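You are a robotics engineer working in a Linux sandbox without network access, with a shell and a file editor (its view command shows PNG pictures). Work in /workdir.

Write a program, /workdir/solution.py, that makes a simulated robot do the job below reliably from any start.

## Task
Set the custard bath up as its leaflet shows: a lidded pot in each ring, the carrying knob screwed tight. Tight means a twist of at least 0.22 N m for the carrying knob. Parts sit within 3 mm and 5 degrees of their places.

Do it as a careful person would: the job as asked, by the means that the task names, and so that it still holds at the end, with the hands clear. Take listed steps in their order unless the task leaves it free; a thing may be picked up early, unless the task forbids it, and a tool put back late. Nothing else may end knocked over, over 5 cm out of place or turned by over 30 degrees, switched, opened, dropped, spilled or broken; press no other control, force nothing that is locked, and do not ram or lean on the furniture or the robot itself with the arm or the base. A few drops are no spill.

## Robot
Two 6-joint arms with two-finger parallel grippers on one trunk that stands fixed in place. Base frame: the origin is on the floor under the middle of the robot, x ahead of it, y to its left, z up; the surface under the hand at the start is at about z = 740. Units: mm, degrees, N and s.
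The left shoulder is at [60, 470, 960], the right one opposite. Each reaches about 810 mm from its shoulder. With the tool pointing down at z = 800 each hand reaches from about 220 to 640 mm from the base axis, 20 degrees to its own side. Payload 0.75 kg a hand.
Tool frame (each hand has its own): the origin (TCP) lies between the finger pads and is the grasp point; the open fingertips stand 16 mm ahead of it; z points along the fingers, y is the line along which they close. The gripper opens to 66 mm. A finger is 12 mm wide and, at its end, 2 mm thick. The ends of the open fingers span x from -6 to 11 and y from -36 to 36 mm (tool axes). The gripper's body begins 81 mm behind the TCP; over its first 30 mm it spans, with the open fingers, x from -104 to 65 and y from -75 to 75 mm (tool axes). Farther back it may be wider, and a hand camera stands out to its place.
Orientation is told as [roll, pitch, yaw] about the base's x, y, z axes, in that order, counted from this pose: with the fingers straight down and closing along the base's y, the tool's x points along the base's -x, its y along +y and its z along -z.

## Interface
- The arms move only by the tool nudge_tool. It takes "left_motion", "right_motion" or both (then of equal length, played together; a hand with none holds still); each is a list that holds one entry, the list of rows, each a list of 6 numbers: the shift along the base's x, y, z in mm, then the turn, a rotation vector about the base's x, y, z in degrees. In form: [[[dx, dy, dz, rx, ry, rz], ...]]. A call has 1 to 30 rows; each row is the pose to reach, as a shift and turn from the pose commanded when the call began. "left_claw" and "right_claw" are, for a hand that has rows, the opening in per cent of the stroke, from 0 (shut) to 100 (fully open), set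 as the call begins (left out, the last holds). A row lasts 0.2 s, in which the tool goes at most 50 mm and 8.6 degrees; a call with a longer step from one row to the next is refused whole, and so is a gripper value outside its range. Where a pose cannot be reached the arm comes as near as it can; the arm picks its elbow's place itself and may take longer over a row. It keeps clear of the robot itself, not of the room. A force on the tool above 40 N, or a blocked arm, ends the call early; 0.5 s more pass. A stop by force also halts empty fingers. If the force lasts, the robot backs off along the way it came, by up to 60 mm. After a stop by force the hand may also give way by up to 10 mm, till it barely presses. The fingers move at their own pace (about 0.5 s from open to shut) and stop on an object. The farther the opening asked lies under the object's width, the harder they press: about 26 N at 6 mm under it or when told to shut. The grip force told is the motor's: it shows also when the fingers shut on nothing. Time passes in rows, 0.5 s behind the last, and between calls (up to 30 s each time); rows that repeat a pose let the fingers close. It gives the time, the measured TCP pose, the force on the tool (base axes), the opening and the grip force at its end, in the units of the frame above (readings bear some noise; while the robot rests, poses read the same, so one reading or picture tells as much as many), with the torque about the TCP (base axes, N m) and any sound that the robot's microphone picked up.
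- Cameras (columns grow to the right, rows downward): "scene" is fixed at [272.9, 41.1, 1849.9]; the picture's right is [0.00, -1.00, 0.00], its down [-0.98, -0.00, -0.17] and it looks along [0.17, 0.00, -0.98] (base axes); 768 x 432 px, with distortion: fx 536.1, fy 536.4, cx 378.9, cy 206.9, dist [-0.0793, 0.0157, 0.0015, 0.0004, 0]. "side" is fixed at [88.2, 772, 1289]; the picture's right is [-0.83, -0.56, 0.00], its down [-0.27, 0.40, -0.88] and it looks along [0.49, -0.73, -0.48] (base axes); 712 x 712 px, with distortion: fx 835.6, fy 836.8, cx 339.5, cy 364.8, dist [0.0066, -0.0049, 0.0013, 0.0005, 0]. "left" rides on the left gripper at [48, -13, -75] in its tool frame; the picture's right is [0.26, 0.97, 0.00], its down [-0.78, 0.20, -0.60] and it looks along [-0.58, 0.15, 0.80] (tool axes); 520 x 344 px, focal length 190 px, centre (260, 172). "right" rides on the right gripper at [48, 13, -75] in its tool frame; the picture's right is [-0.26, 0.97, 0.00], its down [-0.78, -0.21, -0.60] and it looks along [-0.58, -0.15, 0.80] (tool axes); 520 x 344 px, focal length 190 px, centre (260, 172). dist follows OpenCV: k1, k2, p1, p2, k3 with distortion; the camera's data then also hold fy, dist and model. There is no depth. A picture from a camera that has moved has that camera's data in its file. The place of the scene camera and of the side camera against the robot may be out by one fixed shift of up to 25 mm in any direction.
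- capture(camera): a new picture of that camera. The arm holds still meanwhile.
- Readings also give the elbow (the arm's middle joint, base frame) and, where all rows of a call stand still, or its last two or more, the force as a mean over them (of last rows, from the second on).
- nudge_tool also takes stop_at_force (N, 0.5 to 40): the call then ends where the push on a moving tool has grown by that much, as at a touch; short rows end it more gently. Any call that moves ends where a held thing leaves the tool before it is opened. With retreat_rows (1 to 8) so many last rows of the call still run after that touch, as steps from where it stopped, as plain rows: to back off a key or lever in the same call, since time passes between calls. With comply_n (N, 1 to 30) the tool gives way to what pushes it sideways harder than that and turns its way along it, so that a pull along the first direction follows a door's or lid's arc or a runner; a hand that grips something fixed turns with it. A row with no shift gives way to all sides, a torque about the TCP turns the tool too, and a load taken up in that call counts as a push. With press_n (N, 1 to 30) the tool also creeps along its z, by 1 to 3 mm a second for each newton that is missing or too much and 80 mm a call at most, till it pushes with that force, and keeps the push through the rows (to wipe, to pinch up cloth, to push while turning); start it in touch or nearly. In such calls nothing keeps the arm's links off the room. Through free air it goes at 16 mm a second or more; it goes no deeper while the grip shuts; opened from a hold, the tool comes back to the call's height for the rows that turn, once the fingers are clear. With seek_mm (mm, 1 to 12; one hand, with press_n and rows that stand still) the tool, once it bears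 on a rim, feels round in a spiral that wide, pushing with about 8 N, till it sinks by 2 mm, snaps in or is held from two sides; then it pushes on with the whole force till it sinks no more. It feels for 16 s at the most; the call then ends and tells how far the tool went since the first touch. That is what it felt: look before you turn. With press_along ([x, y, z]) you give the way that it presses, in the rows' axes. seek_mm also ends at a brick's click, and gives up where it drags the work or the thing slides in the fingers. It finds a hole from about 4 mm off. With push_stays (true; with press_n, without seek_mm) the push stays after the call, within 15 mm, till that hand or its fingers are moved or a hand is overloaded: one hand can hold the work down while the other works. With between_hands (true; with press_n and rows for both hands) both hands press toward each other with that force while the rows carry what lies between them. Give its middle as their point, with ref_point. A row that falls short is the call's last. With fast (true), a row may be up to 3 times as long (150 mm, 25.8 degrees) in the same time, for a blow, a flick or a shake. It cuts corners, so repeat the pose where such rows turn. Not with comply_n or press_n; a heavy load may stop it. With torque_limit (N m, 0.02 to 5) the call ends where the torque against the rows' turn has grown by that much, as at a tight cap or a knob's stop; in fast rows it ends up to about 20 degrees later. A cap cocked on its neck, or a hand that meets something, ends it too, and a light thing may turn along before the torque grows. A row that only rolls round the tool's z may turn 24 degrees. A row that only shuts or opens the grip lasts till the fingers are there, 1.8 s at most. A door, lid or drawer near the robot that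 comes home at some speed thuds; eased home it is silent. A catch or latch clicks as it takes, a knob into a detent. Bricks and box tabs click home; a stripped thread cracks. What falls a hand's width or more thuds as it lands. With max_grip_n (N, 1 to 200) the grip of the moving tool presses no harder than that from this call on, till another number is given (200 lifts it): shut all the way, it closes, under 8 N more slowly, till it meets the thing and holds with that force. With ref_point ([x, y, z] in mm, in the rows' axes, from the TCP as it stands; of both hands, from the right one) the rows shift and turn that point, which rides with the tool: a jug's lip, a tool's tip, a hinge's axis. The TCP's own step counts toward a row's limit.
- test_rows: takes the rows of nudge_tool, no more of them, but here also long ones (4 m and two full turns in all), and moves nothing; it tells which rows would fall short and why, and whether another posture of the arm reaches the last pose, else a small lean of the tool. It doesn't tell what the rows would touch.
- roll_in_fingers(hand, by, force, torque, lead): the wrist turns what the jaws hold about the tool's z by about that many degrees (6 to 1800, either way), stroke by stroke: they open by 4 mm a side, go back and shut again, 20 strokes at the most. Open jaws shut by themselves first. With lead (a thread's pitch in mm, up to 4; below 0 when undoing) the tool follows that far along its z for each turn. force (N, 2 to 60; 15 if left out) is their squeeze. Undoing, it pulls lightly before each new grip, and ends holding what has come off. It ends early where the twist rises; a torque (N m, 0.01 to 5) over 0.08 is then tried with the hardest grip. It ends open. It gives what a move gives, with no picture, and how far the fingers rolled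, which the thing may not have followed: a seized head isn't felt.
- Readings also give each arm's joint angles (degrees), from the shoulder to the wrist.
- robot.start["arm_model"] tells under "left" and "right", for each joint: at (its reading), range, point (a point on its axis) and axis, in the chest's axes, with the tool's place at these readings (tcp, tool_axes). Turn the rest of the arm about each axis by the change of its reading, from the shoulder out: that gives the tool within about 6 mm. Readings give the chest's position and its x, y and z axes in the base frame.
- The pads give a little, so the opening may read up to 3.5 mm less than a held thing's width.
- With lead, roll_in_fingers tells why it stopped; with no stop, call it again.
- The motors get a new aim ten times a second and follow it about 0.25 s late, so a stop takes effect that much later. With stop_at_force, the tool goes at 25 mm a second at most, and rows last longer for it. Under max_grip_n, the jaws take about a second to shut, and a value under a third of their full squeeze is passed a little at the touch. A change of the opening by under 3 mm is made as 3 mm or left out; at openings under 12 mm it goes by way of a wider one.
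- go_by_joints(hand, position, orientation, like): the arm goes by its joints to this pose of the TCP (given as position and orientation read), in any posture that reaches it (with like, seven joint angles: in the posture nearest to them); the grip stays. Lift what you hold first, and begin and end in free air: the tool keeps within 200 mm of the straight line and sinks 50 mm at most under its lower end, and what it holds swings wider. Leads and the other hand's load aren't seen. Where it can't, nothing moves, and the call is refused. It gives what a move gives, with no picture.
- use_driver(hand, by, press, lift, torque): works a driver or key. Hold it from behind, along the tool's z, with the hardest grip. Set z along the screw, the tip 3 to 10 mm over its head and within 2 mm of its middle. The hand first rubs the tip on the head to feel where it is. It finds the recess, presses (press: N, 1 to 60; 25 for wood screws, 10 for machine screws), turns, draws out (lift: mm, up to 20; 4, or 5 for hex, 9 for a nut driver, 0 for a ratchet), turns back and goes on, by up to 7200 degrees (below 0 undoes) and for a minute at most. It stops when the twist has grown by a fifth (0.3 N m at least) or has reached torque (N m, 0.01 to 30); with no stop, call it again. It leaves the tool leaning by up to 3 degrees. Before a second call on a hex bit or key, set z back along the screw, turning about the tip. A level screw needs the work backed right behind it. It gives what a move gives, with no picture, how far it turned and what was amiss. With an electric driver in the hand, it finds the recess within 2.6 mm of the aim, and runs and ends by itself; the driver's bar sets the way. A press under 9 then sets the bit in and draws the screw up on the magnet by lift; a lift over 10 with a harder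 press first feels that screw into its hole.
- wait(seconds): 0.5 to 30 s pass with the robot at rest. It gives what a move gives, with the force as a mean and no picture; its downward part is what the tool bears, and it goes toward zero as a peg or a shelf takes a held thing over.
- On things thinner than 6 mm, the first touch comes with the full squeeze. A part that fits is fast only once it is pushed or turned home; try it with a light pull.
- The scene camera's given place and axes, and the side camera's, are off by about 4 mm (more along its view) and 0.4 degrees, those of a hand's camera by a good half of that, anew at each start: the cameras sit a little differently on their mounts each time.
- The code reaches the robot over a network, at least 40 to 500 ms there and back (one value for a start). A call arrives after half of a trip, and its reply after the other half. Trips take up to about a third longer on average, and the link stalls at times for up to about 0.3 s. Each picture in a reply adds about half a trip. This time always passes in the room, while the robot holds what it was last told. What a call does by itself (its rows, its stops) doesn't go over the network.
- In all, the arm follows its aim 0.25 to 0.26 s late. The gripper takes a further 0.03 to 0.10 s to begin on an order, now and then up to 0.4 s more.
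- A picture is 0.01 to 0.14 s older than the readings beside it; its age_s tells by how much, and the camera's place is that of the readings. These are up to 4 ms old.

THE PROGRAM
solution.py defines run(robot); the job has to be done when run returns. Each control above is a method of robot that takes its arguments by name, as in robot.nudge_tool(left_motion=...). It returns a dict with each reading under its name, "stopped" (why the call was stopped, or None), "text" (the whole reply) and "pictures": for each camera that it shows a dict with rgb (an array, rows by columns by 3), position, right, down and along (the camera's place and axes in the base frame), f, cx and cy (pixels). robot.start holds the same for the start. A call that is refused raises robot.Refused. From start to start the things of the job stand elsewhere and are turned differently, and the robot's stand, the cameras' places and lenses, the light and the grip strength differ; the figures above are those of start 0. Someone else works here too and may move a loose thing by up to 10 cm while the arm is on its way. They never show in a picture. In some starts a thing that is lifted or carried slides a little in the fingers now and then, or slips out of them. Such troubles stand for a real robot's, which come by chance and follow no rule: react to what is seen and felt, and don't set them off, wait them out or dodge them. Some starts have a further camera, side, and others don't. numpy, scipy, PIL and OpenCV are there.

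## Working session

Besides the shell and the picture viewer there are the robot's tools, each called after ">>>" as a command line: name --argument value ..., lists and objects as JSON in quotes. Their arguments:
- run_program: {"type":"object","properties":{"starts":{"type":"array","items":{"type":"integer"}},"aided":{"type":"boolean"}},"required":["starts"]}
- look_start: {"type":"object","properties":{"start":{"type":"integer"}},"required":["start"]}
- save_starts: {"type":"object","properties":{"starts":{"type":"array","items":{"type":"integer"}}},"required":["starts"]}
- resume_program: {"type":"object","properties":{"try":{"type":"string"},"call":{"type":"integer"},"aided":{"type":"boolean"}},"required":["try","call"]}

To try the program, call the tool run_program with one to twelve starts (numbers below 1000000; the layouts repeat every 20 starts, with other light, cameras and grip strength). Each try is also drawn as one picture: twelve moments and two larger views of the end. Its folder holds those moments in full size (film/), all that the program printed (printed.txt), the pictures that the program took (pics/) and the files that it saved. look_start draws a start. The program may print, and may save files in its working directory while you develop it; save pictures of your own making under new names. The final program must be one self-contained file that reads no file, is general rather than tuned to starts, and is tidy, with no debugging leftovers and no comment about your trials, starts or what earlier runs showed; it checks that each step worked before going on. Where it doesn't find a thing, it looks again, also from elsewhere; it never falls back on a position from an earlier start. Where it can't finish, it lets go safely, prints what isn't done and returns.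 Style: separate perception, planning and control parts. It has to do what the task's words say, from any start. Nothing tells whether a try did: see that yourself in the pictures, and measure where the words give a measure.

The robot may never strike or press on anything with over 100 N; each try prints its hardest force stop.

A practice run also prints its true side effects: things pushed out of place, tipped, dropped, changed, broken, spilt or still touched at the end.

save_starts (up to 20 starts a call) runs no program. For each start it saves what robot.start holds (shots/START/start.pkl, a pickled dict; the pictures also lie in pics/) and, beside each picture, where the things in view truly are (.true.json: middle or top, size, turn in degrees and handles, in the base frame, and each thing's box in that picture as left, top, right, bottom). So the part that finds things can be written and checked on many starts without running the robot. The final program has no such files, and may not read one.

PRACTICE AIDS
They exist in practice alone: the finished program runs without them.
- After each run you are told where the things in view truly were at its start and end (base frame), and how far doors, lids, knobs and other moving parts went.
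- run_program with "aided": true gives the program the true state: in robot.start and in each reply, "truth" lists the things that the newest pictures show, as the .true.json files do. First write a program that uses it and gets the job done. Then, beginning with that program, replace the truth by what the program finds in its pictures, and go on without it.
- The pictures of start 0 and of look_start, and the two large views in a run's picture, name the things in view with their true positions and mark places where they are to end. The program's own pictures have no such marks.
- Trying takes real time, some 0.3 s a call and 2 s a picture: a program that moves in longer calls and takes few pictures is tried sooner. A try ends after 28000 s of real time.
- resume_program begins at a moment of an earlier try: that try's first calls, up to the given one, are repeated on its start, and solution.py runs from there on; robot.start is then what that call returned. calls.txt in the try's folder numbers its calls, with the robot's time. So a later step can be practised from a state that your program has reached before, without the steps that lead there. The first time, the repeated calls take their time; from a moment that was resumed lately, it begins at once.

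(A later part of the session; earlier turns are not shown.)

>>> run_program --starts '[20,21,22,23,24,25,26,27,28,29,30,31]'

```text
start 20: the program ran to its end; ended at 1123 s after 550 calls; force stops 0; side effects: none; picture: runs/023_start20/film.png
truly, at the start (base frame, mm): water bath pan middle [546.0, -27.0, 802.0], turned -86.0 degrees; perforated steel trivet middle [583.0, 329.0, 764.0], turned -98.0 degrees; spacer sleeve middle [601.0, 181.0, 757.0], turned -98.0 degrees; four-ring pot holder middle [610.0, -385.0, 783.0], turned -90.0 degrees; custard pot middle [540.0, -230.0, 779.0], turned -90.0 degrees; pot lid middle [494.0, 195.0, 765.0], turned -98.0 degrees; custard pot middle [455.0, -230.0, 779.0], turned -90.0 degrees; pot lid middle [420.0, 210.0, 765.0], turned -98.0 degrees; custard pot middle [455.0, -315.0, 779.0], turned -90.0 degrees; pot lid middle [431.0, 294.0, 765.0], turned -98.0 degrees; custard pot middle [455.0, -400.0, 779.0], turned -90.0 degrees; pot lid middle [443.0, 379.0, 765.0], turned -98.0 degrees; carrying knob middle [640.0, -235.0, 764.0], turned -90.0 degrees; pot board middle [555.0, -330.0, 745.0], turned -90.0 degrees; trivet board middle [535.0, 295.0, 745.0], turned -98.0 degrees
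truly, at the end (base frame, mm): water bath pan middle [526.0, -32.0, 802.0], turned -91.0 degrees; perforated steel trivet middle [525.0, -33.0, 759.0], turned -57.0 degrees; spacer sleeve middle [526.0, -32.0, 780.0], turned -122.0 degrees; four-ring pot holder middle [526.0, -32.0, 820.0], turned -1.0 degrees; custard pot middle [484.0, 9.0, 783.0], turned -159.0 degrees; pot lid middle [484.0, 9.0, 821.0], turned -117.0 degrees; custard pot middle [567.0, 10.0, 783.0], turned 70.0 degrees; pot lid middle [567.0, 9.0, 821.0], turned 162.0 degrees; custard pot middle [567.0, -75.0, 783.0], turned -10.0 degrees; pot lid middle [566.0, -75.0, 821.0], turned -50.0 degrees; custard pot middle [484.0, -72.0, 783.0], turned -51.0 degrees; pot lid middle [483.0, -71.0, 821.0], turned 77.0 degrees; carrying knob middle [526.0, -32.0, 868.0], turned -4.0 degrees; checked napkin middle [475.0, -644.0, 758.0], its own corners [[512.0, -611.0, 741.0], [571.0, -702.0, 741.0], [487.0, -741.0, 741.0], [345.0, -535.0, 741.0]], 28% lying open; pot board middle [555.0, -330.0, 745.0], turned -90.0 degrees; trivet board middle [535.0, 295.0, 745.0], turned -98.0 degrees
255    ! ['stopped in row 11 (right hand): the torque grew by the amount asked; the commanded pose is now the measured one']
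265   twist 0.429
550 pics 158 clock 1122 real s 1559 cpu 62

start 21: the program ran to its end; ended at 1025 s after 549 calls; force stops 0; side effects: none; picture: runs/023_start21/film.png
truly, at the start (base frame, mm): water bath pan middle [479.0, -31.0, 802.0], turned -91.0 degrees; perforated steel trivet middle [588.0, 340.0, 764.0], turned -95.0 degrees; spacer sleeve middle [613.0, 192.0, 757.0], turned -95.0 degrees; four-ring pot holder middle [616.0, -392.0, 783.0], turned -89.0 degrees; custard pot middle [544.0, -238.0, 779.0], turned -89.0 degrees; pot lid middle [506.0, 201.0, 765.0], turned -95.0 degrees; custard pot middle [459.0, -239.0, 779.0], turned -89.0 degrees; pot lid middle [431.0, 212.0, 765.0], turned -95.0 degrees; custard pot middle [460.0, -324.0, 779.0], turned -89.0 degrees; pot lid middle [438.0, 296.0, 765.0], turned -95.0 degrees; custard pot middle [461.0, -409.0, 779.0], turned -89.0 degrees; pot lid middle [445.0, 381.0, 765.0], turned -95.0 degrees; carrying knob middle [644.0, -242.0, 764.0], turned -89.0 degrees; pot board middle [560.0, -338.0, 745.0], turned -89.0 degrees; trivet board middle [542.0, 303.0, 745.0], turned -95.0 degrees; checked napkin middle [475.0, -644.0, 758.0], its own corners [[512.0, -611.0, 741.0], [571.0, -702.0, 741.0], [487.0, -741.0, 741.0], [345.0, -535.0, 741.0]], 28% lying open
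truly, at the end (base frame, mm): water bath pan middle [477.0, -34.0, 802.0], turned -90.0 degrees; perforated steel trivet middle [477.0, -33.0, 759.0], turned 178.0 degrees; spacer sleeve middle [477.0, -34.0, 780.0], turned -122.0 degrees; four-ring pot holder middle [477.0, -34.0, 820.0], turned -90.0 degrees; custard pot middle [435.0, 7.0, 783.0], turned -155.0 degrees; pot lid middle [436.0, 7.0, 821.0], turned -120.0 degrees; custard pot middle [518.0, 7.0, 783.0], turned 74.0 degrees; pot lid middle [518.0, 6.0, 821.0], turned 169.0 degrees; custard pot middle [517.0, -75.0, 783.0], turned 35.0 degrees; pot lid middle [517.0, -76.0, 821.0], turned -42.0 degrees; custard pot middle [435.0, -75.0, 783.0], turned -45.0 degrees; pot lid middle [434.0, -76.0, 821.0], turned 130.0 degrees; carrying knob middle [477.0, -34.0, 868.0], turned 139.0 degrees; checked napkin middle [475.0, -644.0, 758.0], its own corners [[512.0, -611.0, 741.0], [571.0, -702.0, 741.0], [487.0, -741.0, 741.0], [345.0, -535.0, 741.0]], 28% lying open; trivet board middle [542.0, 303.0, 745.0], turned -95.0 degrees; pot board middle [560.0, -338.0, 745.0], turned -89.0 degrees
251    ! ['stopped in row 10 (right hand): the torque grew by the amount asked; the commanded pose is now the measured one']
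264   twist 0.44
549 pics 154 clock 1025 real s 1440 cpu 58

start 22: the program ran to its end; ended at 1123 s after 558 calls; force stops 0; side effects: none; picture: runs/023_start22/film.png
truly, at the start (base frame, mm): water bath pan middle [542.0, -20.0, 802.0], turned -81.0 degrees; perforated steel trivet middle [588.0, 345.0, 764.0], turned -97.0 degrees; spacer sleeve middle [608.0, 197.0, 757.0], turned -97.0 degrees; four-ring pot holder middle [606.0, -387.0, 783.0], turned -88.0 degrees; custard pot middle [530.0, -235.0, 779.0], turned -88.0 degrees; pot lid middle [500.0, 209.0, 765.0], turned -97.0 degrees; custard pot middle [445.0, -238.0, 779.0], turned -88.0 degrees; pot lid middle [427.0, 223.0, 765.0], turned -97.0 degrees; custard pot middle [449.0, -323.0, 779.0], turned -88.0 degrees; pot lid middle [436.0, 307.0, 765.0], turned -97.0 degrees; custard pot middle [452.0, -408.0, 779.0], turned -88.0 degrees; pot lid middle [446.0, 392.0, 765.0], turned -97.0 degrees; carrying knob middle [630.0, -236.0, 764.0], turned -88.0 degrees; pot board middle [549.0, -334.0, 745.0], turned -88.0 degrees; trivet board middle [541.0, 310.0, 745.0], turned -97.0 degrees; checked napkin middle [475.0, -644.0, 758.0], its own corners [[512.0, -611.0, 741.0], [571.0, -702.0, 741.0], [487.0, -741.0, 741.0], [345.0, -535.0, 741.0]], 28% lying open
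truly, at the end (base frame, mm): water bath pan middle [525.0, -22.0, 802.0], turned -87.0 degrees; perforated steel trivet middle [526.0, -21.0, 759.0], turned 127.0 degrees; spacer sleeve middle [526.0, -22.0, 780.0], turned -134.0 degrees; four-ring pot holder middle [525.0, -22.0, 820.0], turned 3.0 degrees; custard pot middle [483.0, 16.0, 783.0], turned -145.0 degrees; pot lid middle [483.0, 15.0, 821.0], turned -109.0 degrees; custard pot middle [564.0, 20.0, 783.0], turned 87.0 degrees; pot lid middle [564.0, 19.0, 821.0], turned -124.0 degrees; custard pot middle [567.0, -62.0, 783.0], turned -15.0 degrees; pot lid middle [567.0, -62.0, 821.0], turned -55.0 degrees; custard pot middle [486.0, -64.0, 783.0], turned -47.0 degrees; pot lid middle [486.0, -64.0, 821.0], turned 84.0 degrees; carrying knob middle [525.0, -22.0, 868.0], turned 2.0 degrees; checked napkin middle [475.0, -644.0, 758.0], its own corners [[512.0, -611.0, 741.0], [571.0, -702.0, 741.0], [487.0, -741.0, 741.0], [345.0, -535.0, 741.0]], 28% lying open; pot board middle [549.0, -334.0, 745.0], turned -88.0 degrees; trivet board middle [540.0, 310.0, 745.0], turned -97.0 degrees
97 the sleeve is not where it should be; trying again
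268    ! ['stopped in row 11 (right hand): the torque grew by the amount asked; the commanded pose is now the measured one']
275   twist 0.443
558 pics 160 clock 1122 real s 1549 cpu 65

start 23: the program ran to its end; ended at 1108 s after 556 calls; force stops 0; side effects: none; picture: runs/023_start23/film.png
truly, at the start (base frame, mm): water bath pan middle [533.0, -22.0, 802.0], turned -86.0 degrees; perforated steel trivet middle [595.0, 330.0, 764.0], turned -99.0 degrees; spacer sleeve middle [608.0, 181.0, 757.0], turned -99.0 degrees; four-ring pot holder middle [613.0, -384.0, 783.0], turned -87.0 degrees; custard pot middle [534.0, -233.0, 779.0], turned -87.0 degrees; pot lid middle [501.0, 199.0, 765.0], turned -99.0 degrees; custard pot middle [449.0, -238.0, 779.0], turned -87.0 degrees; pot lid middle [428.0, 216.0, 765.0], turned -99.0 degrees; custard pot middle [454.0, -323.0, 779.0], turned -87.0 degrees; pot lid middle [442.0, 300.0, 765.0], turned -99.0 degrees; custard pot middle [459.0, -407.0, 779.0], turned -87.0 degrees; pot lid middle [456.0, 384.0, 765.0], turned -99.0 degrees; carrying knob middle [634.0, -232.0, 764.0], turned -87.0 degrees; pot board middle [554.0, -332.0, 745.0], turned -87.0 degrees; checked napkin middle [475.0, -644.0, 758.0], its own corners [[512.0, -611.0, 741.0], [571.0, -702.0, 741.0], [487.0, -741.0, 741.0], [345.0, -535.0, 741.0]], 28% lying open
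truly, at the end (base frame, mm): water bath pan middle [524.0, -21.0, 802.0], turned -87.0 degrees; perforated steel trivet middle [523.0, -20.0, 759.0], turned -98.0 degrees; spacer sleeve middle [523.0, -20.0, 780.0], turned -129.0 degrees; four-ring pot holder middle [524.0, -21.0, 820.0], turned 4.0 degrees; custard pot middle [480.0, 18.0, 783.0], turned -143.0 degrees; pot lid middle [481.0, 17.0, 821.0], turned -116.0 degrees; custard pot middle [562.0, 22.0, 783.0], turned 86.0 degrees; pot lid middle [563.0, 22.0, 821.0], turned -126.0 degrees; custard pot middle [568.0, -58.0, 783.0], turned -13.0 degrees; pot lid middle [568.0, -60.0, 821.0], turned -56.0 degrees; custard pot middle [485.0, -63.0, 783.0], turned -44.0 degrees; pot lid middle [484.0, -64.0, 821.0], turned 75.0 degrees; carrying knob middle [524.0, -21.0, 868.0], turned 126.0 degrees; checked napkin middle [475.0, -644.0, 758.0], its own corners [[512.0, -611.0, 741.0], [571.0, -702.0, 741.0], [487.0, -741.0, 741.0], [345.0, -535.0, 741.0]], 28% lying open; pot board middle [554.0, -332.0, 745.0], turned -87.0 degrees; trivet board middle [546.0, 298.0, 745.0], turned -99.0 degrees
132 the holder is not where it should be; trying again
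268    ! ['stopped in row 10 (right hand): the torque grew by the amount asked; the commanded pose is now the measured one']
274   twist 0.421
556 pics 159 clock 1108 real s 1545 cpu 68

start 24: the program ran to its end; ended at 1033 s after 536 calls; force stops 0; side effects: none; picture: runs/023_start24/film.png
truly, at the start (base frame, mm): water bath pan middle [479.0, -23.0, 802.0], turned -82.0 degrees; perforated steel trivet middle [579.0, 346.0, 764.0], turned -92.0 degrees; spacer sleeve middle [613.0, 200.0, 757.0], turned -92.0 degrees; four-ring pot holder middle [600.0, -389.0, 783.0], turned -89.0 degrees; custard pot middle [527.0, -235.0, 779.0], turned -89.0 degrees; pot lid middle [505.0, 203.0, 765.0], turned -92.0 degrees; custard pot middle [442.0, -237.0, 779.0], turned -89.0 degrees; pot lid middle [430.0, 210.0, 765.0], turned -92.0 degrees; custard pot middle [444.0, -322.0, 779.0], turned -89.0 degrees; pot lid middle [432.0, 295.0, 765.0], turned -92.0 degrees; custard pot middle [446.0, -407.0, 779.0], turned -89.0 degrees; pot lid middle [434.0, 380.0, 765.0], turned -92.0 degrees; carrying knob middle [627.0, -238.0, 764.0], turned -89.0 degrees; trivet board middle [535.0, 307.0, 745.0], turned -92.0 degrees; pot board middle [544.0, -335.0, 745.0], turned -89.0 degrees
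truly, at the end (base frame, mm): water bath pan middle [471.0, -18.0, 802.0], turned -87.0 degrees; perforated steel trivet middle [471.0, -17.0, 759.0], turned 167.0 degrees; spacer sleeve middle [471.0, -18.0, 780.0], turned -123.0 degrees; four-ring pot holder middle [471.0, -18.0, 820.0], turned -87.0 degrees; custard pot middle [427.0, 20.0, 783.0], turned -148.0 degrees; pot lid middle [428.0, 21.0, 821.0], turned -110.0 degrees; custard pot middle [510.0, 25.0, 783.0], turned 83.0 degrees; pot lid middle [510.0, 26.0, 821.0], turned 80.0 degrees; custard pot middle [515.0, -58.0, 783.0], turned 1.0 degrees; pot lid middle [514.0, -58.0, 821.0], turned 59.0 degrees; custard pot middle [431.0, -62.0, 783.0], turned -48.0 degrees; pot lid middle [430.0, -61.0, 821.0], turned 70.0 degrees; carrying knob middle [471.0, -18.0, 868.0], turned 135.0 degrees; checked napkin middle [475.0, -644.0, 758.0], its own corners [[512.0, -611.0, 741.0], [571.0, -702.0, 741.0], [487.0, -741.0, 741.0], [345.0, -535.0, 741.0]], 28% lying open; pot board middle [544.0, -335.0, 745.0], turned -89.0 degrees; trivet board middle [535.0, 307.0, 745.0], turned -92.0 degrees
246    ! ['stopped in row 10 (right hand): the torque grew by the amount asked; the commanded pose is now the measured one']
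257   twist 0.449
536 pics 152 clock 1033 real s 1469 cpu 64

start 25: the program ran to its end; ended at 993 s after 537 calls; force stops 0; side effects: none; picture: runs/023_start25/film.png
truly, at the start (base frame, mm): water bath pan middle [493.0, -20.0, 802.0], turned -79.0 degrees; perforated steel trivet middle [592.0, 341.0, 764.0], turned -96.0 degrees; spacer sleeve middle [613.0, 193.0, 757.0], turned -96.0 degrees; four-ring pot holder middle [622.0, -391.0, 783.0], turned -89.0 degrees; custard pot middle [549.0, -237.0, 779.0], turned -89.0 degrees; pot lid middle [506.0, 204.0, 765.0], turned -96.0 degrees; custard pot middle [464.0, -239.0, 779.0], turned -89.0 degrees; pot lid middle [432.0, 217.0, 765.0], turned -96.0 degrees; custard pot middle [466.0, -324.0, 779.0], turned -89.0 degrees; pot lid middle [441.0, 301.0, 765.0], turned -96.0 degrees; custard pot middle [467.0, -409.0, 779.0], turned -89.0 degrees; pot lid middle [450.0, 386.0, 765.0], turned -96.0 degrees; carrying knob middle [649.0, -241.0, 764.0], turned -89.0 degrees; pot board middle [566.0, -337.0, 745.0], turned -89.0 degrees
truly, at the end (base frame, mm): water bath pan middle [479.0, -20.0, 802.0], turned -82.0 degrees; perforated steel trivet middle [479.0, -20.0, 759.0], turned 127.0 degrees; spacer sleeve middle [480.0, -20.0, 780.0], turned -124.0 degrees; four-ring pot holder middle [479.0, -21.0, 820.0], turned 7.0 degrees; custard pot middle [433.0, 14.0, 783.0], turned -146.0 degrees; pot lid middle [433.0, 13.0, 821.0], turned -112.0 degrees; custard pot middle [514.0, 25.0, 783.0], turned 85.0 degrees; pot lid middle [514.0, 25.0, 821.0], turned -113.0 degrees; custard pot middle [525.0, -57.0, 783.0], turned -6.0 degrees; pot lid middle [525.0,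 -58.0, 821.0], turned -54.0 degrees; custard pot middle [444.0, -69.0, 783.0], turned -36.0 degrees; pot lid middle [443.0, -70.0, 821.0], turned 77.0 degrees; carrying knob middle [479.0, -20.0, 868.0], turned 140.0 degrees; checked napkin middle [475.0, -644.0, 758.0], its own corners [[512.0, -611.0, 741.0], [571.0, -702.0, 741.0], [487.0, -741.0, 741.0], [345.0, -535.0, 741.0]], 28% lying open; trivet board middle [545.0, 305.0, 745.0], turned -96.0 degrees; pot board middle [566.0, -337.0, 745.0], turned -89.0 degrees
247    ! ['stopped in row 10 (right hand): the torque grew by the amount asked; the commanded pose is now the measured one']
256   twist 0.43
537 pics 154 clock 993 real s 1414 cpu 60

start 26: the program ran to its end; ended at 1123 s after 591 calls; force stops 0; side effects: none; picture: runs/023_start26/film.png
truly, at the start (base frame, mm): water bath pan middle [547.0, -18.0, 802.0], turned -85.0 degrees; perforated steel trivet middle [574.0, 338.0, 764.0], turned -86.0 degrees; spacer sleeve middle [622.0, 196.0, 757.0], turned -86.0 degrees; four-ring pot holder middle [610.0, -385.0, 783.0], turned -90.0 degrees; custard pot middle [540.0, -230.0, 779.0], turned -90.0 degrees; pot lid middle [514.0, 188.0, 765.0], turned -86.0 degrees; custard pot middle [455.0, -230.0, 779.0], turned -90.0 degrees; pot lid middle [439.0, 188.0, 765.0], turned -86.0 degrees; custard pot middle [455.0, -315.0, 779.0], turned -90.0 degrees; pot lid middle [433.0, 272.0, 765.0], turned -86.0 degrees; custard pot middle [455.0, -400.0, 779.0], turned -90.0 degrees; pot lid middle [426.0, 357.0, 765.0], turned -86.0 degrees; carrying knob middle [640.0, -235.0, 764.0], turned -90.0 degrees; pot board middle [555.0, -330.0, 745.0], turned -90.0 degrees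; checked napkin middle [475.0, -644.0, 758.0], its own corners [[512.0, -611.0, 741.0], [571.0, -702.0, 741.0], [487.0, -741.0, 741.0], [345.0, -535.0, 741.0]], 28% lying open
truly, at the end (base frame, mm): water bath pan middle [546.0, -19.0, 802.0], turned -89.0 degrees; perforated steel trivet middle [546.0, -19.0, 759.0], turned 124.0 degrees; spacer sleeve middle [546.0, -18.0, 780.0], turned -115.0 degrees; four-ring pot holder middle [546.0, -19.0, 820.0], turned 1.0 degrees; custard pot middle [503.0, 23.0, 783.0], turned -150.0 degrees; pot lid middle [504.0, 22.0, 821.0], turned -116.0 degrees; custard pot middle [586.0, 22.0, 783.0], turned 80.0 degrees; pot lid middle [587.0, 22.0, 821.0], turned -125.0 degrees; custard pot middle [588.0, -60.0, 783.0], turned -10.0 degrees; pot lid middle [588.0, -60.0, 821.0], turned -25.0 degrees; custard pot middle [505.0, -61.0, 783.0], turned -49.0 degrees; pot lid middle [505.0, -62.0, 821.0], turned 98.0 degrees; carrying knob middle [546.0, -19.0, 868.0], turned 9.0 degrees; checked napkin middle [475.0, -644.0, 758.0], its own corners [[512.0, -611.0, 741.0], [571.0, -702.0, 741.0], [487.0, -741.0, 741.0], [345.0, -535.0, 741.0]], 28% lying open; trivet board middle [534.0, 295.0, 745.0], turned -86.0 degrees; pot board middle [555.0, -330.0, 745.0], turned -90.0 degrees
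201 the thread did not take the knob; trying again
291    ! ['stopped in row 9 (right hand): the torque grew by the amount asked; the commanded pose is now the measured one']
305   twist 0.425
591 pics 167 clock 1122 real s 1653 cpu 67

start 27: the program ran to its end; ended at 1197 s after 560 calls; force stops 0; side effects: none; picture: runs/023_start27/film.png
truly, at the start (base frame, mm): water bath pan middle [543.0, -24.0, 802.0], turned -86.0 degrees; perforated steel trivet middle [592.0, 331.0, 764.0], turned -95.0 degrees; spacer sleeve middle [616.0, 183.0, 757.0], turned -95.0 degrees; four-ring pot holder middle [608.0, -398.0, 783.0], turned -87.0 degrees; custard pot middle [529.0, -248.0, 779.0], turned -87.0 degrees; pot lid middle [508.0, 194.0, 765.0], turned -95.0 degrees; custard pot middle [444.0, -253.0, 779.0], turned -87.0 degrees; pot lid middle [434.0, 205.0, 765.0], turned -95.0 degrees; custard pot middle [449.0, -338.0, 779.0], turned -87.0 degrees; pot lid middle [442.0, 290.0, 765.0], turned -95.0 degrees; custard pot middle [454.0, -422.0, 779.0], turned -87.0 degrees; pot lid middle [450.0, 375.0, 765.0], turned -95.0 degrees; carrying knob middle [629.0, -247.0, 764.0], turned -87.0 degrees; pot board middle [550.0, -347.0, 745.0], turned -87.0 degrees; checked napkin middle [475.0, -644.0, 758.0], its own corners [[512.0, -611.0, 741.0], [571.0, -702.0, 741.0], [487.0, -741.0, 741.0], [345.0, -535.0, 741.0]], 28% lying open
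truly, at the end (base frame, mm): water bath pan middle [530.0, -26.0, 802.0], turned -89.0 degrees; perforated steel trivet middle [530.0, -26.0, 759.0], turned -84.0 degrees; spacer sleeve middle [530.0, -25.0, 780.0], turned -135.0 degrees; four-ring pot holder middle [530.0, -27.0, 820.0], turned 1.0 degrees; custard pot middle [487.0, 14.0, 783.0], turned -154.0 degrees; pot lid middle [488.0, 13.0, 821.0], turned -120.0 degrees; custard pot middle [570.0, 15.0, 783.0], turned 85.0 degrees; pot lid middle [571.0, 13.0, 821.0], turned -123.0 degrees; custard pot middle [571.0, -68.0, 783.0], turned -5.0 degrees; pot lid middle [571.0, -68.0, 821.0], turned -43.0 degrees; custard pot middle [489.0, -68.0, 783.0], turned -47.0 degrees; pot lid middle [488.0, -69.0, 821.0], turned 129.0 degrees; carrying knob middle [530.0, -26.0, 868.0], turned -42.0 degrees; checked napkin middle [475.0, -644.0, 758.0], its own corners [[512.0, -611.0, 741.0], [571.0, -702.0, 741.0], [487.0, -741.0, 741.0], [345.0, -535.0, 741.0]], 28% lying open; pot board middle [550.0, -347.0, 745.0], turned -87.0 degrees; trivet board middle [546.0, 295.0, 745.0], turned -95.0 degrees
95 the sleeve is not where it should be; trying again
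265    ! ['stopped in row 13 (right hand): the torque grew by the amount asked; the commanded pose is now the measured one']
277   twist 0.44
560 pics 159 clock 1197 real s 1681 cpu 65

start 28: the program did not end by itself; ended at 934 s after 547 calls; force stops 0; side effects: bath lid is still touched; picture: runs/023_start28/film.png
truly, at the start (base frame, mm): water bath pan middle [477.0, -10.0, 802.0], turned -94.0 degrees; perforated steel trivet middle [586.0, 349.0, 764.0], turned -88.0 degrees; spacer sleeve middle [628.0, 205.0, 757.0], turned -88.0 degrees; four-ring pot holder middle [600.0, -369.0, 783.0], turned -86.0 degrees; custard pot middle [519.0, -219.0, 779.0], turned -86.0 degrees; pot lid middle [521.0, 201.0, 765.0], turned -88.0 degrees; custard pot middle [435.0, -225.0, 779.0], turned -86.0 degrees; pot lid middle [445.0, 203.0, 765.0], turned -88.0 degrees; custard pot middle [441.0, -310.0, 779.0], turned -86.0 degrees; pot lid middle [442.0, 288.0, 765.0], turned -88.0 degrees; custard pot middle [446.0, -394.0, 779.0], turned -86.0 degrees; pot lid middle [439.0, 373.0, 765.0], turned -88.0 degrees; carrying knob middle [620.0, -217.0, 764.0], turned -86.0 degrees; pot board middle [541.0, -318.0, 745.0], turned -86.0 degrees
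truly, at the end (base frame, mm): water bath pan middle [341.0, -56.0, 802.0], turned -99.0 degrees; perforated steel trivet middle [341.0, -56.0, 759.0], turned 172.0 degrees; spacer sleeve middle [341.0, -56.0, 780.0], turned -117.0 degrees; four-ring pot holder middle [341.0, -56.0, 820.0], turned -9.0 degrees; custard pot middle [388.0, -22.0, 783.0], turned 84.0 degrees; pot lid middle [307.0, -10.0, 821.0], turned -108.0 degrees; custard pot middle [375.0, -103.0, 783.0], turned -9.0 degrees; pot lid middle [388.0, -23.0, 821.0], turned 159.0 degrees; custard pot middle [306.0, -10.0, 783.0], turned 174.0 degrees; pot lid middle [376.0, -103.0, 821.0], turned -118.0 degrees; custard pot middle [294.0, -90.0, 783.0], turned -56.0 degrees; pot lid middle [295.0, -91.0, 845.0], turned 132.0 degrees; carrying knob middle [341.0, -56.0, 868.0], turned -6.0 degrees; checked napkin middle [475.0, -644.0, 758.0], its own corners [[512.0, -611.0, 741.0], [571.0, -702.0, 741.0], [487.0, -741.0, 741.0], [345.0, -535.0, 741.0]], 28% lying open; pot board middle [541.0, -318.0, 745.0], turned -86.0 degrees
252    ! ['stopped in row 16 (right hand): the torque grew by the amount asked; the commanded pose is now the measured one']
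263   twist 0.421
281 the pot is not where it should be; trying again
353 the pot is not where it should be; trying again
360 the pot is not where it should be; trying again
368   made out pot [ 323. -179.  769.] tilt 81 score 0.47
375   made out pot [ 538. -348.  779.] tilt 2 score 0.81

start 29: the program ran to its end; ended at 1098 s after 549 calls; force stops 0; side effects: none; picture: runs/023_start29/film.png
truly, at the start (base frame, mm): water bath pan middle [554.0, -25.0, 802.0], turned -91.0 degrees; perforated steel trivet middle [598.0, 330.0, 764.0], turned -90.0 degrees; spacer sleeve middle [635.0, 185.0, 757.0], turned -90.0 degrees; four-ring pot holder middle [624.0, -385.0, 783.0], turned -90.0 degrees; custard pot middle [556.0, -229.0, 779.0], turned -90.0 degrees; pot lid middle [527.0, 185.0, 765.0], turned -90.0 degrees; custard pot middle [471.0, -228.0, 779.0], turned -90.0 degrees; pot lid middle [452.0, 190.0, 765.0], turned -90.0 degrees; custard pot middle [470.0, -313.0, 779.0], turned -90.0 degrees; pot lid middle [452.0, 275.0, 765.0], turned -90.0 degrees; custard pot middle [469.0, -398.0, 779.0], turned -90.0 degrees; pot lid middle [452.0, 360.0, 765.0], turned -90.0 degrees; carrying knob middle [656.0, -235.0, 764.0], turned -90.0 degrees; trivet board middle [555.0, 290.0, 745.0], turned -90.0 degrees
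truly, at the end (base frame, mm): water bath pan middle [552.0, -27.0, 802.0], turned -93.0 degrees; perforated steel trivet middle [551.0, -27.0, 759.0], turned -87.0 degrees; spacer sleeve middle [552.0, -27.0, 780.0], turned -120.0 degrees; four-ring pot holder middle [551.0, -27.0, 820.0], turned -93.0 degrees; custard pot middle [512.0, 17.0, 783.0], turned -159.0 degrees; pot lid middle [512.0, 17.0, 821.0], turned -119.0 degrees; custard pot middle [594.0, 12.0, 783.0], turned 72.0 degrees; pot lid middle [594.0, 12.0, 821.0], turned -139.0 degrees; custard pot middle [590.0, -71.0, 783.0], turned -10.0 degrees; pot lid middle [589.0, -72.0, 821.0], turned -79.0 degrees; custard pot middle [508.0, -64.0, 783.0], turned -50.0 degrees; pot lid middle [507.0, -65.0, 821.0], turned 91.0 degrees; carrying knob middle [552.0, -27.0, 868.0], turned -41.0 degrees; checked napkin middle [475.0, -644.0, 758.0], its own corners [[512.0, -611.0, 741.0], [571.0, -702.0, 741.0], [487.0, -741.0, 741.0], [345.0, -535.0, 741.0]], 28% lying open; pot board middle [570.0, -329.0, 745.0], turned -90.0 degrees; trivet board middle [555.0, 290.0, 745.0], turned -90.0 degrees
258    ! ['stopped in row 13 (right hand): the torque grew by the amount asked; the commanded pose is now the measured one']
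264   twist 0.439
549 pics 156 clock 1097 real s 1564 cpu 66

start 30: the program ran to its end; ended at 1017 s after 569 calls; force stops 0; side effects: none; picture: runs/023_start30/film.png
truly, at the start (base frame, mm): water bath pan middle [568.0, -16.0, 802.0], turned -87.0 degrees; perforated steel trivet middle [591.0, 351.0, 764.0], turned -93.0 degrees; spacer sleeve middle [621.0, 205.0, 757.0], turned -93.0 degrees; four-ring pot holder middle [600.0, -395.0, 783.0], turned -90.0 degrees; custard pot middle [532.0, -239.0, 779.0], turned -90.0 degrees; pot lid middle [514.0, 210.0, 765.0], turned -93.0 degrees; custard pot middle [447.0, -238.0, 779.0], turned -90.0 degrees; pot lid middle [439.0, 218.0, 765.0], turned -93.0 degrees; custard pot middle [446.0, -323.0, 779.0], turned -90.0 degrees; pot lid middle [443.0, 303.0, 765.0], turned -93.0 degrees; custard pot middle [445.0, -408.0, 779.0], turned -90.0 degrees; pot lid middle [447.0, 388.0, 765.0], turned -93.0 degrees; carrying knob middle [632.0, -245.0, 764.0], turned -90.0 degrees; pot board middle [546.0, -339.0, 745.0], turned -90.0 degrees; trivet board middle [546.0, 313.0, 745.0], turned -93.0 degrees
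truly, at the end (base frame, mm): water bath pan middle [569.0, -19.0, 802.0], turned -89.0 degrees; perforated steel trivet middle [569.0, -18.0, 759.0], turned -142.0 degrees; spacer sleeve middle [568.0, -19.0, 780.0], turned -84.0 degrees; four-ring pot holder middle [569.0, -18.0, 820.0], turned 1.0 degrees; custard pot middle [527.0, 23.0, 783.0], turned -162.0 degrees; pot lid middle [528.0, 21.0, 821.0], turned -120.0 degrees; custard pot middle [609.0, 24.0, 783.0], turned 81.0 degrees; pot lid middle [609.0, 24.0, 821.0], turned 170.0 degrees; custard pot middle [610.0, -60.0, 783.0], turned 1.0 degrees; pot lid middle [609.0, -59.0, 821.0], turned -51.0 degrees; custard pot middle [527.0, -59.0, 783.0], turned -48.0 degrees; pot lid middle [526.0, -59.0, 821.0], turned 80.0 degrees; carrying knob middle [569.0, -19.0, 868.0], turned 54.0 degrees; checked napkin middle [475.0, -644.0, 758.0], its own corners [[512.0, -611.0, 741.0], [571.0, -702.0, 741.0], [487.0, -741.0, 741.0], [345.0, -535.0, 741.0]], 28% lying open; pot board middle [546.0, -339.0, 745.0], turned -90.0 degrees; trivet board middle [546.0, 313.0, 745.0], turned -93.0 degrees
260    ! ['stopped in row 9 (right hand): the torque grew by the amount asked; the commanded pose is now the measured one']
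277   twist 0.449
332   sunk False pot off [-0.4  0.5  2.6] tilt 0.3
569 pics 164 clock 1017 real s 1480 cpu 66

start 31: the program ran to its end; ended at 1120 s after 552 calls; force stops 0; side effects: none; picture: runs/023_start31/film.png
truly, at the start (base frame, mm): water bath pan middle [482.0, -9.0, 802.0], turned -92.0 degrees; perforated steel trivet middle [598.0, 330.0, 764.0], turned -90.0 degrees; spacer sleeve middle [635.0, 185.0, 757.0], turned -90.0 degrees; four-ring pot holder middle [620.0, -398.0, 783.0], turned -90.0 degrees; custard pot middle [550.0, -243.0, 779.0], turned -90.0 degrees; pot lid middle [527.0, 185.0, 765.0], turned -90.0 degrees; custard pot middle [465.0, -243.0, 779.0], turned -90.0 degrees; pot lid middle [452.0, 190.0, 765.0], turned -90.0 degrees; custard pot middle [465.0, -328.0, 779.0], turned -90.0 degrees; pot lid middle [452.0, 275.0, 765.0], turned -90.0 degrees; custard pot middle [465.0, -413.0, 779.0], turned -90.0 degrees; pot lid middle [452.0, 360.0, 765.0], turned -90.0 degrees; carrying knob middle [650.0, -248.0, 764.0], turned -90.0 degrees; pot board middle [565.0, -343.0, 745.0], turned -90.0 degrees; trivet board middle [555.0, 290.0, 745.0], turned -90.0 degrees
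truly, at the end (base frame, mm): water bath pan middle [481.0, -10.0, 802.0], turned -96.0 degrees; perforated steel trivet middle [481.0, -10.0, 759.0], turned -83.0 degrees; spacer sleeve middle [482.0, -10.0, 780.0], turned -117.0 degrees; four-ring pot holder middle [482.0, -9.0, 820.0], turned -7.0 degrees; custard pot middle [445.0, 35.0, 783.0], turned -159.0 degrees; pot lid middle [445.0, 34.0, 821.0], turned -115.0 degrees; custard pot middle [528.0, 27.0, 783.0], turned 85.0 degrees; pot lid middle [527.0, 28.0, 821.0], turned 174.0 degrees; custard pot middle [518.0, -56.0, 783.0], turned -16.0 degrees; pot lid middle [518.0, -56.0, 821.0], turned -111.0 degrees; custard pot middle [436.0, -45.0, 783.0], turned -55.0 degrees; pot lid middle [435.0, -46.0, 821.0], turned 85.0 degrees; carrying knob middle [481.0, -10.0, 868.0], turned 56.0 degrees; checked napkin middle [475.0, -644.0, 758.0], its own corners [[512.0, -611.0, 741.0], [571.0, -702.0, 741.0], [487.0, -741.0, 741.0], [345.0, -535.0, 741.0]], 28% lying open; pot board middle [565.0, -343.0, 745.0], turned -90.0 degrees; trivet board middle [555.0, 290.0, 745.0], turned -90.0 degrees
250    ! ['stopped in row 11 (right hand): the torque grew by the amount asked; the commanded pose is now the measured one']
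256   twist 0.43
312   sunk False pot off [-1.1  0.5  2.9] tilt 0.3
552 pics 157 clock 1120 real s 1561 cpu 61
```

```bash
cd /workdir && ls runs/023_start28 && tail -30 runs/023_start28/printed.txt && tail -15 runs/023_start28/calls.txt && wc -l src/*.py
```

```text
calls.txt
film
film.png
pics
printed.txt
solution.py
252    ! ['stopped in row 16 (right hand): the torque grew by the amount asked; the commanded pose is now the measured one']
263   twist 0.421
281 the pot is not where it should be; trying again
353 the pot is not where it should be; trying again
360 the pot is not where it should be; trying again
368   made out pot [ 323. -179.  769.] tilt 81 score 0.47
375   made out pot [ 538. -348.  779.] tilt 2 score 0.81
533 907.3 s capture
534 913.3 s nudge_tool
535 915.5 s nudge_tool
536 915.5 s capture
537 917.1 s nudge_tool
538 917.2 s capture
539 918.9 s nudge_tool
540 919.0 s capture
541 920.6 s nudge_tool
542 922.1 s nudge_tool
543 923.7 s nudge_tool
544 923.8 s capture
545 928.8 s nudge_tool
546 933.4 s nudge_tool
547 933.5 s capture
    13 src/00_head.py
   251 src/10_geometry.py
    83 src/15_parts.py
   256 src/20_picture.py
   130 src/25_search.py
   227 src/30_estimate.py
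   153 src/35_eyes.py
   414 src/40_planning.py
   140 src/50_control.py
   280 src/55_handling.py
   292 src/60_job.py
  2239 total
```

```bash
cd /workdir && cat dev/harness.py && cat dev/build.py && for s in 20 21 22 23 24 25 26 27 28 29 30 31; do echo $s $(wc -l < runs/023_start$s/calls.txt) $(ls runs/023_start$s/pics | wc -l) $(tail -1 runs/023_start$s/calls.txt | cut -c1-60) $(stat -c %y runs/023_start$s/printed.txt); done
```

```text
import pickle as _pickle, traceback as _tb, time as _time
_LOG=[]; _print=print; _JOB=[]; _TRACE=[]
np.set_printoptions(precision=1,suppress=True,linewidth=200)
def print(*a): _print(len(_LOG),*a); _t(*a)
def _clock(): return round(next((e['reply']['clock'] for e in _LOG[::-1] if 'clock' in e['reply']),0))
def _t(*a): _TRACE.append(' '.join(map(str,(len(_LOG),)+a)))
def _dump(E): return dict(mean=E.mean.copy(),cov=np.float32(E.covariance) if _dump.small else E.covariance.copy(),joints=dict(E.joints),openings=dict(E.openings),mounts={h:(m.p,m.R) for h,m in E.mounts.items()},parts=[(p.anchor.p,p.anchor.R,p.hand,p.fitted,p.lost) for p in E.parts+[E.scene_camera]])
_dump.small=True
def _state():
    J=_JOB[0]; P=J.estimate.parts
    return dict(est=dict(_dump(J.estimate),cov=J.estimate.covariance.copy()),arms={h:(a.aim.p,a.aim.R,a.sag.copy(),a.friction.copy()) for h,a in J.handler.arms.items()},home=J.pan_home,lids={k:P.index(v) for k,v in J.lids.items()},pots=[P.index(p) for p in J.pots])
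def _load(J,S):
    E=J.estimate; d=S['est']; E.mean=d['mean']; E.covariance=np.float64(d['cov']); E.mounts={h:Pose(*m) for h,m in d['mounts'].items()}
    for q,(p,R,h,f,l) in zip(E.parts+[E.scene_camera],d['parts']): q.anchor=Pose(p,R); q.hand=h; q.fitted=f; q.lost=l
    for h,(p,R,s,f) in S['arms'].items(): a=J.handler.arms[h]; a.aim=Pose(p,R); a.sag=s; a.friction=f
    J.pan_home=S['home']; J.lids={k:E.parts[v] for k,v in S['lids'].items()}; J.pots=[E.parts[k] for k in S['pots']]
_init=Job.__init__
def _i(self,robot):
    _init(self,robot); _JOB.append(self)
    if '_STATE' in globals(): _load(self,_STATE)
Job.__init__=_i
_steps=Job.steps; _MARKS=[]
def _s(self):
    for n,(name,f) in enumerate(_steps(self)):
        if n<globals().get('_STATE',{}).get('step',0) or n>globals().get('_LAST',99): continue
        def g(n=n,name=name,f=f):
            _MARKS.append(dict(_state(),step=n,call=len(_LOG))); _t('STEP',n,name,'t',_clock()); return f()
        yield name,g
Job.steps=_s
class _Rec:
    def __init__(s,r): s._r=r; s.start=r.start; s.Refused=r.Refused
    def __getattr__(s,name):
        def f(**k):
            r=getattr(s._r,name)(**k)
            _LOG.append(dict(name=name,args=k,reply=r))
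            x=[l for l in r['text'].split('\n') if l and not l.startswith(('left_','right_','chest','clock','taken','stops so')) and 'joints allow' not in l]
            if x or r['stopped']: print('   !',str(x or r['stopped'])[:160])
            return r
        return f
_follow=Arm.follow
def _f(self,path,**k):
    q0=self.joints; n=len(_LOG); sag=self.sag.copy(); fr=self.friction.copy()
    try: return _follow(self,path,**k)
    finally:
        if len(_LOG)>n: _LOG[-1]['move']=dict(hand=self.hand,start=q0,path=np.array(path),end=self.joints,sag=sag,friction=fr,free=k.get('free',True),held=[p.kind.name for p in self.estimate.parts if p.hand==self.hand])
Arm.follow=_f
_observe=Estimate.observe
def _o(self,hand,pic,parts):
    b=_dump(self); f=_observe(self,hand,pic,parts)
    _LOG[-1].setdefault('obs',[]).append(dict(before=b,after=self.mean.copy(),found={self.parts.index(p):bool(v) for p,v in f.items()})); return f
Estimate.observe=_o
def _wrap(cls,name,after):
    old=getattr(cls,name)
    def new(self,*a,**k):
        r=old(self,*a,**k); after(self,r,*a,**k); return r
    setattr(cls,name,new)
def _off(H,part,seat): return f'{part.kind.name} off {H.offset(part,seat)} tilt {H.estimate.pose(part).tilt/DEG:.1f}'
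_wrap(Estimate,'seek',lambda s,r,hand,pic,parts,*a: _t('  seek',parts[0].kind.name,r))
_wrap(Eyes,'_place',lambda s,r,part,pose,f: _t('  placed',part.kind.name,s.estimate.parts.index(part),pose.p,round(pose.yaw/DEG)))
_wrap(Handler,'approach',lambda s,r,part,hold,yaw,*a,**k: _t('  at',part.kind.name,hold.hand,'lean',round(np.arccos(-r.tool.R[2,2])/DEG),'az',round(yaw/DEG),'q',r.joints/DEG,s.estimate.pose(part).p))
_wrap(Handler,'pinch',lambda s,r,arm,kind: _t('  pinch',kind.name,arm.opening))
_wrap(Handler,'_line_up',lambda s,r,arm,part,seat,yaw: _t('  lined',_off(s,part,seat)))
_wrap(Handler,'_sink',lambda s,r,arm,part,seat,yaw: (_t if r else print)('  sunk',r,_off(s,part,seat)))
_wrap(Job,'sits',lambda s,r,part,seat: norm(s.handler.offset(part,seat))<60 and _t('  set',_off(s.handler,part,seat)))
_wrap(Handler,'put_aside',lambda s,r,arm,part,spots: _t('  aside',part.kind.name,s.estimate.pose(part).p,round(s.estimate.pose(part).tilt/DEG),'lost'*part.lost))
_wrap(Eyes,'leads',lambda s,r,part: _t('  leads',*r))
def _mo(s,r,part,views,lead,levels):
    T=[t for t in _LOG[-1]['reply'].get('truth',[]) if t['name'].endswith(part.kind.name)]; m=r.pose(part.kind.mesh.middle); T=min(T,key=lambda t:norm(t['centre']-m),default=None)
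    print('  made out',part.kind.name,m.round(),'tilt',round(r.pose.tilt/DEG),'score %.2f'%r.score,*(['true',T['centre'],T['tilt']] if T else []))
    _LOG[-1]['make_out']=dict(part=s.estimate.parts.index(part),cams=[(v.camera.p,v.camera.R) for v in views],clear=[v.picture.clear for v in views],lead=lead,levels=levels,est=_dump(s.estimate),pose=(r.pose.p,r.pose.R),scene=(s.overview.camera.p,s.overview.camera.R))
_wrap(Eyes,'make_out',_mo)
_wrap(Job,'snug',lambda s,r,arm: print('  twist',round(r,3)))
_run=run
def run(robot):
    t=_time.time()
    try: _run(_Rec(robot))
    except Exception: print(_tb.format_exc()[-700:])
    finally:
        print('pics',sum(e['name']=='capture' for e in _LOG),'clock',_clock(),'real s',round(_time.time()-t),'cpu',round(_time.process_time()))
        _MARKS.append(dict(_state(),step=99,call=len(_LOG)))
        _pickle.dump((robot.start,_LOG),open('log.pkl','wb')); _pickle.dump(_MARKS,open('marks.pkl','wb')); open('trace.txt','w').write('\n'.join(_TRACE)+'\n')
"""build.py final | dev [last=N] [extra.py ...] | resume RUN:STEP [last=N] [extra.py ...]"""
import sys,glob,base64,zlib
src='\n\n\n'.join(open(f).read().strip('\n') for f in sorted(glob.glob('/workdir/src/*.py')))+'\n'
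extra=sys.argv[2:]
if sys.argv[1]=='resume':
    import pickle
    run,_,step=extra.pop(0).partition(':'); d=glob.glob(f'/workdir/runs/{run}')[0]
    S=next(m for m in pickle.load(open(d+'/marks.pkl','rb')) if m['step']==int(step))
    total=sum(l[:1].isdigit() or l.lstrip()[:1].isdigit() for l in open(d+'/calls.txt')); last=pickle.load(open(d+'/marks.pkl','rb'))[-1]['call']
    print('resume at call',S['call'],'of',last,'; calls.txt lines',total)
    src+='\nimport base64,zlib,pickle\n_STATE=pickle.loads(zlib.decompress(base64.b64decode(%r)))\n'%base64.b64encode(zlib.compress(pickle.dumps(S)))
if extra and extra[0].startswith('last='): src+='\n_LAST=%s\n'%extra.pop(0)[5:]
if sys.argv[1]!='final':
    src+=''.join('\n\n'+open(f).read() for f in extra+['/workdir/dev/harness.py'])
compile(src,'s','exec'); open('/workdir/solution.py','w').write(src); print(src.count('\n'),'lines')
20 550 324 550 1122.5 s nudge_tool 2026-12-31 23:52:17.970036179 +0000
21 549 316 549 1024.7 s nudge_tool 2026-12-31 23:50:03.034030487 +0000
22 558 328 558 1122.5 s nudge_tool 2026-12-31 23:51:51.250380379 +0000
23 556 326 556 1107.8 s nudge_tool 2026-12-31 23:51:31.582034222 +0000
24 536 312 536 1032.7 s nudge_tool 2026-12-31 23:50:47.638032369 +0000
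25 537 316 537 992.9 s nudge_tool 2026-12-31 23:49:53.782252339 +0000
26 591 342 591 1122.5 s nudge_tool 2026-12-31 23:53:52.486040165 +0000
27 560 326 560 1197.2 s nudge_tool 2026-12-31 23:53:47.086086061 +0000
28 547 324 547 933.5 s capture 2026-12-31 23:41:03.870007746 +0000
29 549 320 549 1097.4 s nudge_tool 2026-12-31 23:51:50.550035022 +0000
30 569 336 569 1017.3 s nudge_tool 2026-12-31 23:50:26.182031464 +0000
31 552 322 552 1119.7 s nudge_tool 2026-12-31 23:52:03.710035577 +0000
```

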